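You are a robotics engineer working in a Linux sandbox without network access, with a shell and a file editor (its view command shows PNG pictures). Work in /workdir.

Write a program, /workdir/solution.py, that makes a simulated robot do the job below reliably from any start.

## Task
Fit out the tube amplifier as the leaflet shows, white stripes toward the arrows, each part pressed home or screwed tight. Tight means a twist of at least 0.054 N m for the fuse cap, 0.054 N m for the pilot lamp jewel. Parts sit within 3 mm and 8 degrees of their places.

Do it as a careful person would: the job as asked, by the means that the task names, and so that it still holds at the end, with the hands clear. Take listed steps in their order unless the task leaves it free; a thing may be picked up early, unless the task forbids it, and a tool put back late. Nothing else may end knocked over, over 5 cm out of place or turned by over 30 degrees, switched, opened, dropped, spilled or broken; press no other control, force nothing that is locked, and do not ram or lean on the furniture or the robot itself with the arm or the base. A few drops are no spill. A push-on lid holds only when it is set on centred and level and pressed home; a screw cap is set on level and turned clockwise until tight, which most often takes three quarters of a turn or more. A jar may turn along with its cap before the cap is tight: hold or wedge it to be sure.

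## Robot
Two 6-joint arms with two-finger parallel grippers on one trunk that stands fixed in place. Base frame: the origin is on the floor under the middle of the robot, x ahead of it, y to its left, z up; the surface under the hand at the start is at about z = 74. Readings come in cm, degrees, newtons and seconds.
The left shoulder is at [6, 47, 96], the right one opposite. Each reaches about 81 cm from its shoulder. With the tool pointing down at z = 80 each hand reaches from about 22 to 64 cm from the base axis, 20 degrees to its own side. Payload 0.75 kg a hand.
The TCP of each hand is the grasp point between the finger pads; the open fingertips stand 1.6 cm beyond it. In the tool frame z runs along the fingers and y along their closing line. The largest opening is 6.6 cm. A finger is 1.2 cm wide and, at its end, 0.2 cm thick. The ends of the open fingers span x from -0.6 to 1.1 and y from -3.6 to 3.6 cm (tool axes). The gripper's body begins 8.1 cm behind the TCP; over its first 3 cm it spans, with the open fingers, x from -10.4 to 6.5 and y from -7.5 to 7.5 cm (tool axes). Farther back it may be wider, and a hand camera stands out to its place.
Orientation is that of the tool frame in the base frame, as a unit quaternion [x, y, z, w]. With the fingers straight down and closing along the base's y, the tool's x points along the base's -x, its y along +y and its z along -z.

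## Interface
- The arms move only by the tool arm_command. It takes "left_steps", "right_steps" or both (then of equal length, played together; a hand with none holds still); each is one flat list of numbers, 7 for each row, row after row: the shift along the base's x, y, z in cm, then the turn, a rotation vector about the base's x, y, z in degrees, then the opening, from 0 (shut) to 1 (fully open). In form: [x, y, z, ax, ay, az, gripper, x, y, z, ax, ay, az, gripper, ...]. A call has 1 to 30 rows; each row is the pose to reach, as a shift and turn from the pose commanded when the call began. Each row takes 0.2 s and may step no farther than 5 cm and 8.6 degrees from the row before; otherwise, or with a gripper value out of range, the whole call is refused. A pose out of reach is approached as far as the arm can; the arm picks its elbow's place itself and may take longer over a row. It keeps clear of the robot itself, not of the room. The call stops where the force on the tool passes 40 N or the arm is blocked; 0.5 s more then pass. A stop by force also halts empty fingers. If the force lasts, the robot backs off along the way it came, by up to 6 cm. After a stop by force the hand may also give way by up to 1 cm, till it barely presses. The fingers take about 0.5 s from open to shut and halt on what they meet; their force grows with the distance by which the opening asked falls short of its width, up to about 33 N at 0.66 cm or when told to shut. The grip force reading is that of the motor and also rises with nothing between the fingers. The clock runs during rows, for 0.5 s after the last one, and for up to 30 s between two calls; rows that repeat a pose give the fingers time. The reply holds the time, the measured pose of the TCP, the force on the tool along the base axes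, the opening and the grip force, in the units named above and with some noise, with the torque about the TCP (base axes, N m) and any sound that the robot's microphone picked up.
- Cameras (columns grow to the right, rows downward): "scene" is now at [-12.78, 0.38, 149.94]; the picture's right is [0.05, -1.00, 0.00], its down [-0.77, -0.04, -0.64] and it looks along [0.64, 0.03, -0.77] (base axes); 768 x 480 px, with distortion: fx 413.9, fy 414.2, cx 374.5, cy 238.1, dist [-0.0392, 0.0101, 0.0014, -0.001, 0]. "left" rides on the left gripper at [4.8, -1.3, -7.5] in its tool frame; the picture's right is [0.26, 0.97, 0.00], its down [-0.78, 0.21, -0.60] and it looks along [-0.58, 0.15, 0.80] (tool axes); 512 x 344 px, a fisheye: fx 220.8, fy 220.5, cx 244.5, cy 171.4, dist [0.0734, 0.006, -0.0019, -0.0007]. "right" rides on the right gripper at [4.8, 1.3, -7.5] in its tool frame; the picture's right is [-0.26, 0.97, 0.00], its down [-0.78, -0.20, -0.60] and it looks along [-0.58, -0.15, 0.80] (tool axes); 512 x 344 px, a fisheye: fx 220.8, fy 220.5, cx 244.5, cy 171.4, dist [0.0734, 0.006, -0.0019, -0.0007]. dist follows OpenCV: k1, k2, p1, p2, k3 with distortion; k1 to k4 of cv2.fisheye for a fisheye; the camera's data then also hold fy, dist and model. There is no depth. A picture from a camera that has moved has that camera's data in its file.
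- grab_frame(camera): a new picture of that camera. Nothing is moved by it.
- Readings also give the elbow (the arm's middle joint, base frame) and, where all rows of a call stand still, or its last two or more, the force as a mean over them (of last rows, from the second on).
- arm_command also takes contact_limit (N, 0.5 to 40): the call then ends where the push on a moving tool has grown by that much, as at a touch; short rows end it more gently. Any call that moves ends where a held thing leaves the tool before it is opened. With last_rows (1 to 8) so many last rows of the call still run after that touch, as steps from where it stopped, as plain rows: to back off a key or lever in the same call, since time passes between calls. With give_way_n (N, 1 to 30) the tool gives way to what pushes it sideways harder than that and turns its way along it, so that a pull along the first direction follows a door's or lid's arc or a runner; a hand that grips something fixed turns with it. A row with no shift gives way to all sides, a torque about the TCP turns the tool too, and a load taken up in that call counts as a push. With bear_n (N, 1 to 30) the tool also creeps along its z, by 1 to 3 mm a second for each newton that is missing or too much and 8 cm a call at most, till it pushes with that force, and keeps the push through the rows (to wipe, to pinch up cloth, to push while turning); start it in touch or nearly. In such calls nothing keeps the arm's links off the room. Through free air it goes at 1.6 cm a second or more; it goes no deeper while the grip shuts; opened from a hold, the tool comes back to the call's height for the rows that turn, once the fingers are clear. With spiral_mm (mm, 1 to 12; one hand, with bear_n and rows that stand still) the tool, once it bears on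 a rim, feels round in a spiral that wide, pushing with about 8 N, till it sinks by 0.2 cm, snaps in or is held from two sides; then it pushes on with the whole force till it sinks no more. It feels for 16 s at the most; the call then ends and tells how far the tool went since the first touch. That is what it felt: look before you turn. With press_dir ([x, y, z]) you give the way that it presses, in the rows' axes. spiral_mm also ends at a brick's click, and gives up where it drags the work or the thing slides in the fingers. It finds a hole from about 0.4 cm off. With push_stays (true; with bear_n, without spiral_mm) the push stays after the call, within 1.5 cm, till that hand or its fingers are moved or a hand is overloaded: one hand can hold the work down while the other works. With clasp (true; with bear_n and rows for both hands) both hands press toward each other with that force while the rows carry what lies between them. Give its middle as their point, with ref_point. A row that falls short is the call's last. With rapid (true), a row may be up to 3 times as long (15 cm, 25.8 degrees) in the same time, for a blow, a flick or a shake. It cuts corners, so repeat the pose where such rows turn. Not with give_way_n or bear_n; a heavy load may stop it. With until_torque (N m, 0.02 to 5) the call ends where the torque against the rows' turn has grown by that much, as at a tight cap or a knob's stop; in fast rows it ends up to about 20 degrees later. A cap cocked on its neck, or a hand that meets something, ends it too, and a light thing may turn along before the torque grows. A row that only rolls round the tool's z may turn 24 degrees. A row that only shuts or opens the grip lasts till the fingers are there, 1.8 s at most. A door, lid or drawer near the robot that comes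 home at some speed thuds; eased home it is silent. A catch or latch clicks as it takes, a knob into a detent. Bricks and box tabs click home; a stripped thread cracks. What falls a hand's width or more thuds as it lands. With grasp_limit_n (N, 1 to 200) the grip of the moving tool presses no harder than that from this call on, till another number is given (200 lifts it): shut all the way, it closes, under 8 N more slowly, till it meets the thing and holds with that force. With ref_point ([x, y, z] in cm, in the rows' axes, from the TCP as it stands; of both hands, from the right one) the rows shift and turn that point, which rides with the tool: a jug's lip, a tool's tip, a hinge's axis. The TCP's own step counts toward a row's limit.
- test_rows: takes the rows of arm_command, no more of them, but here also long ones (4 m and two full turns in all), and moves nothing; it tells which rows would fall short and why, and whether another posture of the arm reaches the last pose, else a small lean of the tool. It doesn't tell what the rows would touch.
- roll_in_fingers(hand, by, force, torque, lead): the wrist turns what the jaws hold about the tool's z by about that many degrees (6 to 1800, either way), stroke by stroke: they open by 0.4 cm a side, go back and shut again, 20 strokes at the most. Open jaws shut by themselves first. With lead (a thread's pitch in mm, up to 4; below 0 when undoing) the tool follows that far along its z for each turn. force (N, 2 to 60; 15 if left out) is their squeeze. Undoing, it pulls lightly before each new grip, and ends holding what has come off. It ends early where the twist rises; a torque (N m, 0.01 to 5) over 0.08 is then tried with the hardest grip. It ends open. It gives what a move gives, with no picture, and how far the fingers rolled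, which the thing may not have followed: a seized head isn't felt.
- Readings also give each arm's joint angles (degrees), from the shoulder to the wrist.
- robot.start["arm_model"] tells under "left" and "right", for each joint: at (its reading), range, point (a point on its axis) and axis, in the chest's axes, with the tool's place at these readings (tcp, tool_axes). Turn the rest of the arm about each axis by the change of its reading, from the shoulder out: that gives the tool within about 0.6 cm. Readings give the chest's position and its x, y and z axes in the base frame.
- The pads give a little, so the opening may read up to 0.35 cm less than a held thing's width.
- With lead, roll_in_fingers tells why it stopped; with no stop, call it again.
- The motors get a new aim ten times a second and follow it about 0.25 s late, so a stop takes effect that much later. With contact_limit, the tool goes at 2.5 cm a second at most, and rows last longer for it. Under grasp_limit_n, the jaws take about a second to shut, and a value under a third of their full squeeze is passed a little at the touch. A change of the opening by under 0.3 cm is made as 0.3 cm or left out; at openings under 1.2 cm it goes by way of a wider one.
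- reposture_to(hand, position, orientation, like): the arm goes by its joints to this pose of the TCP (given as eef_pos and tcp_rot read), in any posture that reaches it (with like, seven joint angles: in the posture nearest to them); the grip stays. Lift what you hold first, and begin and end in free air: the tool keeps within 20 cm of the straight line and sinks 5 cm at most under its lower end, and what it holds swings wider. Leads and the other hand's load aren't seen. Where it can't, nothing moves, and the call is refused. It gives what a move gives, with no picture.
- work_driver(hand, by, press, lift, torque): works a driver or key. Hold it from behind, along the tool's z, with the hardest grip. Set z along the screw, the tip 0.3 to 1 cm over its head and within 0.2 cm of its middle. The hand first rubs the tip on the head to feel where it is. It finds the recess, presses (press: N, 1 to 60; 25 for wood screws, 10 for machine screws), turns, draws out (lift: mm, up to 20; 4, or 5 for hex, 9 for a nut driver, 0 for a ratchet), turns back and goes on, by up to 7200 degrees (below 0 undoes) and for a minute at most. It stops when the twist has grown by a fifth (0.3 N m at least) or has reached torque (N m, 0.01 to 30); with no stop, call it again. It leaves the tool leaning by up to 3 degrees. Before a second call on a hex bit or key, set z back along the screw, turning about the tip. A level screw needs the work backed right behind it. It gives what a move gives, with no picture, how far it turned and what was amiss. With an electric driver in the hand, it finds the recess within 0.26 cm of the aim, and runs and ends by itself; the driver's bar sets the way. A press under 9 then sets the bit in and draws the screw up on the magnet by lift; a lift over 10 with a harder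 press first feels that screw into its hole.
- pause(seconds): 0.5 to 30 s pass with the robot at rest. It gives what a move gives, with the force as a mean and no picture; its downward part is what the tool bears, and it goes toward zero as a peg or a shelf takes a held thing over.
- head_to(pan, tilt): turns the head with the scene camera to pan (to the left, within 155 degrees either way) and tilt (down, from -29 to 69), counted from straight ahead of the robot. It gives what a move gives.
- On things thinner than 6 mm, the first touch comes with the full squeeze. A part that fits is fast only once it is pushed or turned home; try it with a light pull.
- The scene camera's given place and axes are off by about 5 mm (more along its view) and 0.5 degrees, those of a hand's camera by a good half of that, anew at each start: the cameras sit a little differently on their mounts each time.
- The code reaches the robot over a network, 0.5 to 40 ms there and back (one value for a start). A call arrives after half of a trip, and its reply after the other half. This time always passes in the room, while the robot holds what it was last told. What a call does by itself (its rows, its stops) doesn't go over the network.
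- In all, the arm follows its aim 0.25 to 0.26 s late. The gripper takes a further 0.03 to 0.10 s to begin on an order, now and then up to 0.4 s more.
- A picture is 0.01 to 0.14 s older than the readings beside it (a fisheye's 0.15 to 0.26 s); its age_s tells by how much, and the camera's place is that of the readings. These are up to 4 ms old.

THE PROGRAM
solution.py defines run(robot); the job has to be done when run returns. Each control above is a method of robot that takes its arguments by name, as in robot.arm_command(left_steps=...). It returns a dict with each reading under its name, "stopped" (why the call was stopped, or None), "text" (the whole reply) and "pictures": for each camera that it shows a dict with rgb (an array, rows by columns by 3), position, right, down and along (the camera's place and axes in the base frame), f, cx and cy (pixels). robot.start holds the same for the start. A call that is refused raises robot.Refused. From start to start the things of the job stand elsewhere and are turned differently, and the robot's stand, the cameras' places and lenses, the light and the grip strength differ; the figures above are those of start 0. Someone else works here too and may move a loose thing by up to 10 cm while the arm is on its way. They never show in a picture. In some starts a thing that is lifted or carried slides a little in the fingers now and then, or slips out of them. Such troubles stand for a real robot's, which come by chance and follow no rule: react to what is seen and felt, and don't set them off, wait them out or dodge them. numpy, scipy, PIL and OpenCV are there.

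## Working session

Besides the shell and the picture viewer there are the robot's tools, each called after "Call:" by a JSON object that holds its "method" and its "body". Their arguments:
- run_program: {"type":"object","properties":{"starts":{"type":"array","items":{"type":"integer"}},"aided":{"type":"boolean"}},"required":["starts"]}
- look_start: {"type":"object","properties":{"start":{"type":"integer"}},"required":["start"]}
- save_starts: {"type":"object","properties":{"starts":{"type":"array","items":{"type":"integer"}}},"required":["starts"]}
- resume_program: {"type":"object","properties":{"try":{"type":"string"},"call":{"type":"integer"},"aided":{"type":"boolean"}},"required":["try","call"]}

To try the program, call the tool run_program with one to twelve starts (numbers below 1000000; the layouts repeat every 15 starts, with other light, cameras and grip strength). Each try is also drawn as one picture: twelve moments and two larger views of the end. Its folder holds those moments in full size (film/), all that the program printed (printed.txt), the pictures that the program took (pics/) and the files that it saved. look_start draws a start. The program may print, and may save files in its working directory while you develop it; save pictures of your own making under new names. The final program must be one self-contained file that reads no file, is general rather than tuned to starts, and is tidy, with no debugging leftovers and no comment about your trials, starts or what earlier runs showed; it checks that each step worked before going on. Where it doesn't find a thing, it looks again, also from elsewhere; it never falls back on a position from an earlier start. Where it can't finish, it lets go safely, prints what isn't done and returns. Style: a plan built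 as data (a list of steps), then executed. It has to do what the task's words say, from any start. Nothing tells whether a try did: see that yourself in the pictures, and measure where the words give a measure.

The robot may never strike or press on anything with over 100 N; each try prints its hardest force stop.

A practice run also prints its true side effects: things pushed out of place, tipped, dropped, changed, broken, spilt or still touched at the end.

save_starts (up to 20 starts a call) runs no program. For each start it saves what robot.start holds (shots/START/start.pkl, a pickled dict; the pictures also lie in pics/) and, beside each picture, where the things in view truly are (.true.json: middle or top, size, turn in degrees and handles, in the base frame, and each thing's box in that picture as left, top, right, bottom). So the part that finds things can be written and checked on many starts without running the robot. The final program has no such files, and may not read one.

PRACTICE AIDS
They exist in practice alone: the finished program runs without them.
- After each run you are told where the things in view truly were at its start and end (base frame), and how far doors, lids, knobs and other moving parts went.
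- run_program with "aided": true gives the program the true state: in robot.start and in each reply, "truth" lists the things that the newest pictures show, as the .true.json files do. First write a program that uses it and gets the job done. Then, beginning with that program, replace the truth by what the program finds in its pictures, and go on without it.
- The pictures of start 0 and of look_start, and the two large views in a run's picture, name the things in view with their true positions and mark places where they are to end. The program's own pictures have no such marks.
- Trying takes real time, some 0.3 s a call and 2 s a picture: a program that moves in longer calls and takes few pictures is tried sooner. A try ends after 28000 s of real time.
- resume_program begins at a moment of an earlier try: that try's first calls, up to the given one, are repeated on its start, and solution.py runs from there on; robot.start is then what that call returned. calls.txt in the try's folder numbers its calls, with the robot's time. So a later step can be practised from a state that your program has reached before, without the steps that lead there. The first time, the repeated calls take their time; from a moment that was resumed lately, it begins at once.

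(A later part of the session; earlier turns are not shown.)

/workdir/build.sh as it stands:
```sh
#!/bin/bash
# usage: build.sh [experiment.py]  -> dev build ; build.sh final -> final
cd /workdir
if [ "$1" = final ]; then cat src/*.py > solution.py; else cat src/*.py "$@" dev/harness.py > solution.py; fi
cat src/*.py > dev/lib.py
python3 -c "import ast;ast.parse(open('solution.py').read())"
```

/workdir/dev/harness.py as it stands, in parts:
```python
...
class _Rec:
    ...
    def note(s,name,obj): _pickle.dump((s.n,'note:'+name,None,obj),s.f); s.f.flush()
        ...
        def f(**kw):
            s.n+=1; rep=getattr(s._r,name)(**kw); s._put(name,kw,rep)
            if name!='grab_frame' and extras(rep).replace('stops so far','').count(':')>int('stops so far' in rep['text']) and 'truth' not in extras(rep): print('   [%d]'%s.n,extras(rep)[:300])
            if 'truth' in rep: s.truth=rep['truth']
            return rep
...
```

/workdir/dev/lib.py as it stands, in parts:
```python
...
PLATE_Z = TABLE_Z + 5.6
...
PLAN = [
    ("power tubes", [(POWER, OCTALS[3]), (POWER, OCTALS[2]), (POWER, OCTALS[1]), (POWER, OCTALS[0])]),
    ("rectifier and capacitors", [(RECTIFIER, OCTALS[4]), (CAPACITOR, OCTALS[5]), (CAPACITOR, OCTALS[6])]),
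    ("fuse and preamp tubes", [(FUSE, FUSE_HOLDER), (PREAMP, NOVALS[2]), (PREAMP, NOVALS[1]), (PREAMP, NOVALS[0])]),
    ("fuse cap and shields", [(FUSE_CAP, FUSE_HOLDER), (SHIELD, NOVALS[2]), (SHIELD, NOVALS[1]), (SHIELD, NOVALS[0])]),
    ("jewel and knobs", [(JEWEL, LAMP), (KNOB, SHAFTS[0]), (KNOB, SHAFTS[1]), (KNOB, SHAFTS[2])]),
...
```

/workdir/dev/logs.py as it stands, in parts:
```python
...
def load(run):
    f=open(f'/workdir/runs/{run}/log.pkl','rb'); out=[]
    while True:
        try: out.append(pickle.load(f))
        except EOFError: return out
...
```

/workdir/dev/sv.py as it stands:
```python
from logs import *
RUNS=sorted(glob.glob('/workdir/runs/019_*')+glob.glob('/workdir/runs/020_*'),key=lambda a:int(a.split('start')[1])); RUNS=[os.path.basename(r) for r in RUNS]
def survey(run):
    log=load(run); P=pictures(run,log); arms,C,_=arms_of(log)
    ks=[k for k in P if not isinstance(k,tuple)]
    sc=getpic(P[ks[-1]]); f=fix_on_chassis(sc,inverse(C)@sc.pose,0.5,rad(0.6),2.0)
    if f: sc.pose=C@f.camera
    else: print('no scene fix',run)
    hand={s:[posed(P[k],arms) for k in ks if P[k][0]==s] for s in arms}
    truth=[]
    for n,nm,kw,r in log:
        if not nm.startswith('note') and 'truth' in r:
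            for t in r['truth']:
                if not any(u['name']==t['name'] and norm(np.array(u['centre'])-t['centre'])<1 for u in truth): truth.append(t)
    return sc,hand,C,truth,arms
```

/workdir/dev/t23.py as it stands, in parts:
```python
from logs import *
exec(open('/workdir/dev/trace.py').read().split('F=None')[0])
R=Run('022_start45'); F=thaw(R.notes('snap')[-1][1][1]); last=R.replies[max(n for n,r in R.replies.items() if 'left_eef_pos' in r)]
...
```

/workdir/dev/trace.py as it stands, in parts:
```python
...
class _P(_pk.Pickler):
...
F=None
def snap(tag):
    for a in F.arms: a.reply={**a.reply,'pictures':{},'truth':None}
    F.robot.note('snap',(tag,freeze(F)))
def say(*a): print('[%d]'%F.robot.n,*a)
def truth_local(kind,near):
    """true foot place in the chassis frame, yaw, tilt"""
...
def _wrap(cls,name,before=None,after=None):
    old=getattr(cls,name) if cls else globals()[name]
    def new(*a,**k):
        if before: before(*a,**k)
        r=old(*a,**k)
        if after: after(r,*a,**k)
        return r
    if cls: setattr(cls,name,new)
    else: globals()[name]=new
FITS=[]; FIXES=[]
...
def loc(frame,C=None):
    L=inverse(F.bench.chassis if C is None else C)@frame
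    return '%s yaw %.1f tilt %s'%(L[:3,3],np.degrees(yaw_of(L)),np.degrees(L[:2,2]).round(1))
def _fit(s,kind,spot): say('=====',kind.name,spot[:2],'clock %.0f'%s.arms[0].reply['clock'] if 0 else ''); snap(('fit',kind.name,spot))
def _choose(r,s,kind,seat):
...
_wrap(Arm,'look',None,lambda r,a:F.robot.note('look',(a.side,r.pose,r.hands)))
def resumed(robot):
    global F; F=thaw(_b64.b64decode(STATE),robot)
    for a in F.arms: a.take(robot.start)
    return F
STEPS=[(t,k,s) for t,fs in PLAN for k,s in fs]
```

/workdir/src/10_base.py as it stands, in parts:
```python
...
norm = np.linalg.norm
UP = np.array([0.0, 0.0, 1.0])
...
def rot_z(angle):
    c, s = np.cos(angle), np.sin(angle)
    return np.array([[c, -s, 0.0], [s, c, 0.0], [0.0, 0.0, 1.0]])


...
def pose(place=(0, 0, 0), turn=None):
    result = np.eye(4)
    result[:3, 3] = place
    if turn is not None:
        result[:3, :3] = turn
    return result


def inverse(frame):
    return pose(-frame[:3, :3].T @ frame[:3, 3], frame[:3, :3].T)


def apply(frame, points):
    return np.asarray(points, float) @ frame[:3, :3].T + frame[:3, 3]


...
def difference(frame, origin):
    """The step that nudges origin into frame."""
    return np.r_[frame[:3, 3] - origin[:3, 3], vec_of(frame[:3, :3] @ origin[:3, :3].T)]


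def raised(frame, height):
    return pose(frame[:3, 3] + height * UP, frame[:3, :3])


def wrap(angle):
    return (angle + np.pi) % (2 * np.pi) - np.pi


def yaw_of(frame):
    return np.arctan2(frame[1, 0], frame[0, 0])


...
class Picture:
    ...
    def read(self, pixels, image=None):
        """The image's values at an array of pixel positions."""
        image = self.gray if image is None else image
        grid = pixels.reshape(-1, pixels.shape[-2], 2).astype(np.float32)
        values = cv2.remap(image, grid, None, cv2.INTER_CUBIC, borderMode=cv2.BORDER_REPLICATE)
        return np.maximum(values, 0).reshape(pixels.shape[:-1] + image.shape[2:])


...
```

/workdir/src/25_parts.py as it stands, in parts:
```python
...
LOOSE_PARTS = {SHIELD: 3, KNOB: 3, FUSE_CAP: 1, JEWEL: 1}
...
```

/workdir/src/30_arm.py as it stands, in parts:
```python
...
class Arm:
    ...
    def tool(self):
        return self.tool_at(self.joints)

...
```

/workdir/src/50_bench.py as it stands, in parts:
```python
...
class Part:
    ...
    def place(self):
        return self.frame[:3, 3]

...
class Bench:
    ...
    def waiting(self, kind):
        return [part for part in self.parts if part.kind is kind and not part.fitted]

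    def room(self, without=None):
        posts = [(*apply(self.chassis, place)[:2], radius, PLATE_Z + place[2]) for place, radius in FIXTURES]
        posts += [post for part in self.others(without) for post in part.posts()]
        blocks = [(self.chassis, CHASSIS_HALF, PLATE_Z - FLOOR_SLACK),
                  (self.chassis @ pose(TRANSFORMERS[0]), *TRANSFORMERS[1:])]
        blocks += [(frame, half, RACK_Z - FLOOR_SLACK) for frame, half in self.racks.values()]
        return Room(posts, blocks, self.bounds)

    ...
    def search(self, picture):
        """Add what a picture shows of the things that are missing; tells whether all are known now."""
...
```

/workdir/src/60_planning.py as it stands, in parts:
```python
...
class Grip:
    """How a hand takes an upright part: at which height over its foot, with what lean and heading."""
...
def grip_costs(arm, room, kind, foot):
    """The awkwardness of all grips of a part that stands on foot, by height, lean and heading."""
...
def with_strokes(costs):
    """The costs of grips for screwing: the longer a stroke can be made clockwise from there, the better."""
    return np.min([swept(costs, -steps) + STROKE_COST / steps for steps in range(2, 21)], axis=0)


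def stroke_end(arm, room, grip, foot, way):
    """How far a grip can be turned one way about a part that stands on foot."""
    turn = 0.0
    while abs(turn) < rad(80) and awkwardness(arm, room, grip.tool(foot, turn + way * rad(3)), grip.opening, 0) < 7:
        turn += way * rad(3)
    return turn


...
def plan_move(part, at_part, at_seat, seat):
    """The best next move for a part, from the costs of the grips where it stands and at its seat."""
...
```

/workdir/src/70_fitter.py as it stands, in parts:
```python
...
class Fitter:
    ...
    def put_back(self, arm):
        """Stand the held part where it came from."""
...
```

```bash
cd /workdir; python3 - <<'E'
s=open('dev/trace.py').read()
a=s.index('def _fit('); b=s.index('def resumed')
s=s[:a]+'''def _fit(s,kind,spot): say('=====',kind.name,spot[:2]); snap(('fit',kind.name,spot))
def _choose(r,s,kind,seat):
    a,m=r; g=m.grip; say('choose',a.side,m.part.place,'cost %.1f h %.1f lean %.0f head %.0f turn %.0f'%(m.cost,g.height,*np.degrees([g.lean,g.heading,m.turn])),'sure %.1f views %d'%(m.part.certainty,len(m.part.viewed)) if kind.stripe else '','TWIST'*m.in_place)
def _locate(r,s,part,pictures,spread):
    L=inverse(s.chassis)@part.frame; say(' locate',len(pictures),r,'%.2f'%FITS[-1][1],part.place[:2],truth_local(part.kind,L[:3,3]))
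    F.robot.note('locate',(part.kind.name,part.frame,r,FITS[-1][1]))
def _stripe(r,s,frame,p,others):
    say('  stripe %.0f turn %.0f sure %.1f'%(np.degrees(wrap(yaw_of(frame@r)-yaw_of(F.bench.chassis))),np.degrees(yaw_of(r)),s.certainty))
    F.robot.note('stripe',(s.kind.name,frame,r,[(o.kind.name,o.frame) for o in others]))
def _view(r,s,arm,foot_z=None):
    l=s.loads[arm]; W=arm.tool@l.held; L=inverse(r)@W
    say(' view',foot_z and round(foot_z-PLATE_Z,2),'fits %.2f %.2f'%(FITS[-2][1],FITS[-1][1]),'moved',W[:3,3]-apply(arm.tool,s.first[:3,3]),'marks',FIXES[-1] and FIXES[-1].marks,difference(r@pose(L[:3,3]),s.bench.chassis@pose(L[:3,3]))[:3],'at',loc(W,r),truth_local(l.part.kind,L[:3,3]))
    F.robot.note('view',(l.part.kind.name,W,arm.tool@l.taken,r,FITS[-2][:2],FITS[-1][:2]))
def _lower(r,a,tool,point,*x,**k): say(' lower h %.2f off'%r,(apply(a.tool,point)-apply(tool,point))[:2],'rot',np.degrees(difference(a.tool,tool)[3:]).round(1),'F',a.reply[a.side+'_wrist_force'])
def _press(r,a,point,*x,**k): say(' pressed',loc(a.tool@F.loads[a].held),a.sounds)
def _check(r,s,arm,part):
    W,S,sc=FITS[-1][0],GUESS[-1],FITS[-1][1]
    say(' END fit %.2f'%sc,W[:3,3]-S[:3,3],'tilt %.1f'%np.degrees(norm(W[:2,2])),'marks',FIXES[-1] and FIXES[-1].marks,truth_local(part.kind,apply(inverse(s.bench.chassis),part.place)))
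    F.robot.note('check',(part.kind.name,W,S,sc))
def _took(r,s,arm,part,grip):
    s.first=s.loads[arm].held; say(' took opening %.2f of %.2f'%(arm.opening,grip.width),'pad off',apply(arm.tool,grip.pad)-part.place-grip.height*UP)
def _line(r,a,*tools,**k):
    if k.get('push')==3:
        l=F.loads[a]; say('  stroke head %.0f twist %.3f open %.2f'%(np.degrees(wrap(yaw_of(a.tool)+np.pi)),a.twist,a.opening),'pad off',apply(a.tool,l.grip.pad)-apply(tools[-1],l.grip.pad),'' if r else 'STOP')
GUESS=[]
_wrap(Fitter,'__init__',None,_init); _wrap(Fitter,'fit',_fit); _wrap(Fitter,'choose',None,_choose); _wrap(Bench,'locate',None,_locate)
_wrap(None,'fit_part',lambda k,g,*a,**kw:GUESS.append(g),lambda r,*a,**k:FITS.append(r)); _wrap(None,'fix_on_chassis',None,lambda r,*a,**k:FIXES.append(r)); _wrap(Part,'sight_stripe',None,_stripe)
_wrap(Fitter,'view_load',None,_view); _wrap(Arm,'lower',None,_lower); _wrap(Arm,'press',None,_press); _wrap(Fitter,'check',None,_check)
_wrap(Fitter,'take',None,_took); _wrap(Arm,'line_to',None,_line); _wrap(Fitter,'recover',lambda s:snap(('recover',)))
_wrap(Fitter,'put_back',lambda s,a:say('put back'))
_wrap(Fitter,'survey',None,lambda r,s:say('survey',len(s.bench.parts),s.bench.chassis[:2,3],[(p.kind.name[:6],p.place[:2].round(1).tolist()) for p in s.bench.parts if p.kind in LOOSE_PARTS and not p.fitted]))
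_wrap(Arm,'look',None,lambda r,a:F.robot.note('look',(a.side,r.pose,r.hands)))
'''+s[b:]
s=s.replace("STEPS=[(t,k,s) for t,fs in PLAN for k,s in fs]\n","""def rest_of_plan(f): return [[(k,s) for k,s in st if not any(p.fitted and p.kind is k and norm(apply(inverse(f.bench.chassis),p.place)[:2]-s[:2])<1 for p in f.bench.parts)] for st in PLAN]
""")
s=s.replace("    if cls: setattr(cls,name,new)","    new.__name__=name\n    if cls: setattr(cls,name,new)")
open('dev/trace.py','w').write(s)
E
cat > dev/go_on.py <<'E'

_execute=execute
def execute(fitter,plan):
    return [f for st in plan for f in _execute(fitter,[st])]
E
./build.sh dev/trace.py dev/go_on.py
cat > dev/t7.py <<'E'
from t5 import *
import pickle,sys
B=pickle.load(open('/workdir/dev/benches.pkl','rb'))
for r,(b,arms) in B.items():
    t0=time.time(); out=[]
    for kind,spot in [f for st in PLAN for f in st]:
        seat=b.chassis@pose([*spot[:2],kind.home]); ps=b.waiting(kind); a=arms['left' if ps[0].place[1]>5 else 'right']
        S=grip_costs(a,b.room(),kind,raised(seat,kind.short)[:3,3]); P={p:grip_costs(a,b.room(p),kind,p.place) for p in ps}; txt=''
        if kind.fastening=='screw': S=with_strokes(S)
        for k in range(4):
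            m=min((plan_move(p,P[p],S,seat) for p in ps),key=lambda m:m.cost)
            if not m.in_place or m.cost==np.inf: break
            m.part.frame=m.part.frame@pose(turn=rot_z(m.turn)); txt+='T%d '%np.degrees(m.turn)
        if kind.fastening=='screw':
            g=Grip(kind,m.grip.height,m.grip.lean,m.grip.heading+m.turn); txt+='[%d..%d]'%tuple(np.degrees(wrap(g.heading+stroke_end(a,b.room(m.part),g,seat[:3,3]+.09*UP,w))) for w in(1,-1))
        if m.cost>2 or txt: out.append('%s:%s%.1f/l%d'%(kind.name[:2]+kind.name[-1],txt,m.cost,round(np.degrees(m.grip.lean))))
        m.part.frame=seat; m.part.fitted=True
    print(int(r[-2:])%15,'%.0fs'%(time.time()-t0),' '.join(out),flush=True)
E
cd dev; python3 t5.py | cut -c1-30 | tr '\n' ';'; python3 t7.py
```

```text
019_start45 19 2.6s {'power': ;019_start46 19 2.6s {'power': ;019_start47 19 2.2s {'power': ;019_start48 19 2.1s {'power': ;020_start49 19 2.2s {'power': ;019_start50 19 2.1s {'power': ;019_start51 19 2.2s {'power': ;019_start52 19 2.0s {'power': ;019_start53 19 2.0s {'power': ;020_start54 19 1.9s {'power': ;020_start55 19 2.0s {'power': ;020_start56 19 1.8s {'power': ;020_start57 19 1.9s {'power': ;020_start58 19 2.2s {'power': ;020_start59 19 2.1s {'power': ;0 20s fup:[20..-12]10.7/l30 jel:[72..-57]3.4/l12
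1 21s fup:[18..-23]8.1/l24 jel:[72..-63]3.1/l12
2 21s fup:[24..0]14.5/l42 jel:[75..-57]3.1/l12
3 24s fup:[32..-36]5.6/l18 jel:[83..-51]3.1/l12
4 21s fup:[20..-47]5.7/l18 jel:[72..-63]3.1/l12
5 22s fup:[18..-50]6.2/l18 jel:[68..-63]3.1/l12
6 22s fup:[24..-45]5.7/l18 jel:[75..-57]3.1/l12
7 23s fup:[18..-50]5.9/l18 jel:[68..-63]3.1/l12
8 25s fup:[20..-47]5.9/l18 jel:[75..-57]3.4/l12
9 25s poe:3.4/l48 fup:[14..-30]7.5/l18 jel:[65..-63]3.1/l12
10 21s poe:4.6/l54 fup:[24..-26]6.9/l18 jel:[77..-45]3.2/l18
11 24s poe:2.7/l42 fup:[18..-41]6.6/l18 jel:[68..-51]3.2/l18
12 30s fup:[11..-57]5.8/l18 jel:[65..-69]3.1/l12
13 24s fup:[20..-47]6.0/l18 jel:[75..-57]3.1/l12
14 19s poe:4.0/l48 fup:[24..-45]6.3/l18 jel:[75..-57]3.1/l12
```

```bash
cd /workdir
cat > dev/sum.py <<'E'
import sys,glob,re
for d in sorted(glob.glob('/workdir/runs/%s*'%sys.argv[1])):
    out=[];cur=None
    for l in open(d+'/printed.txt'):
        l=l.rstrip(); m=re.match(r'\[(\d+)\] ===== (\S+)( cap)?',l)
        if m: cur={'k':m[2][:3]+('C' if m[3] else ''),'n':m[1],'x':'','hop':0,'press':0,'st':0}; out.append(cur); continue
        if cur is None:
            if not l.startswith('['): print('   !',l[:150])
            continue
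        if ' view ' in l and 'view None' not in l: cur['hop']+=1
        elif ' pressed' in l: cur['press']+=1
        elif ' stroke ' in l: cur['st']+=1
        elif 'TWIST' in l: cur['x']+='T'
        elif 'put back' in l: cur['x']+='B'
        elif ' END' in l:
            m=re.search(r'yaw (-?\d+) tilt (\d+)',l)
            if m and cur['k'] in('pow','rec','cap','pre') and abs(int(m[1]))>3: cur['x']+=' yaw'+m[1]
            if m and int(m[2])>3: cur['x']+=' tilt'+m[2]
        elif re.match(r'\s+\[\d+\]',l):
            m=re.search(r'stopped[^:]*: ([^;(]*)|heard: ([^|]*)',l)
            if m and m[0]!='heard: snap' and 'snap' not in m[0]: cur['x']+=' <%s %s>'%(l.split()[0],(m[1] or m[2])[:28])
        elif not l.startswith('['): cur['x']+=' !'+l[:90]
    print(d.split('/')[-1],' '.join('%s@%s%s%s%s%s;'%(c['k'],c['n'],' h%d'%c['hop'] if c['hop'] else '',' p%d'%c['press'] if c['press']>1 else '',' s%d'%c['st'] if c['st'] else '',c['x']) for c in out if c['hop'] or c['press']>1 or c['st'] or c['x']))
E
./build.sh dev/trace.py dev/go_on.py
```

```text
(no output)
```

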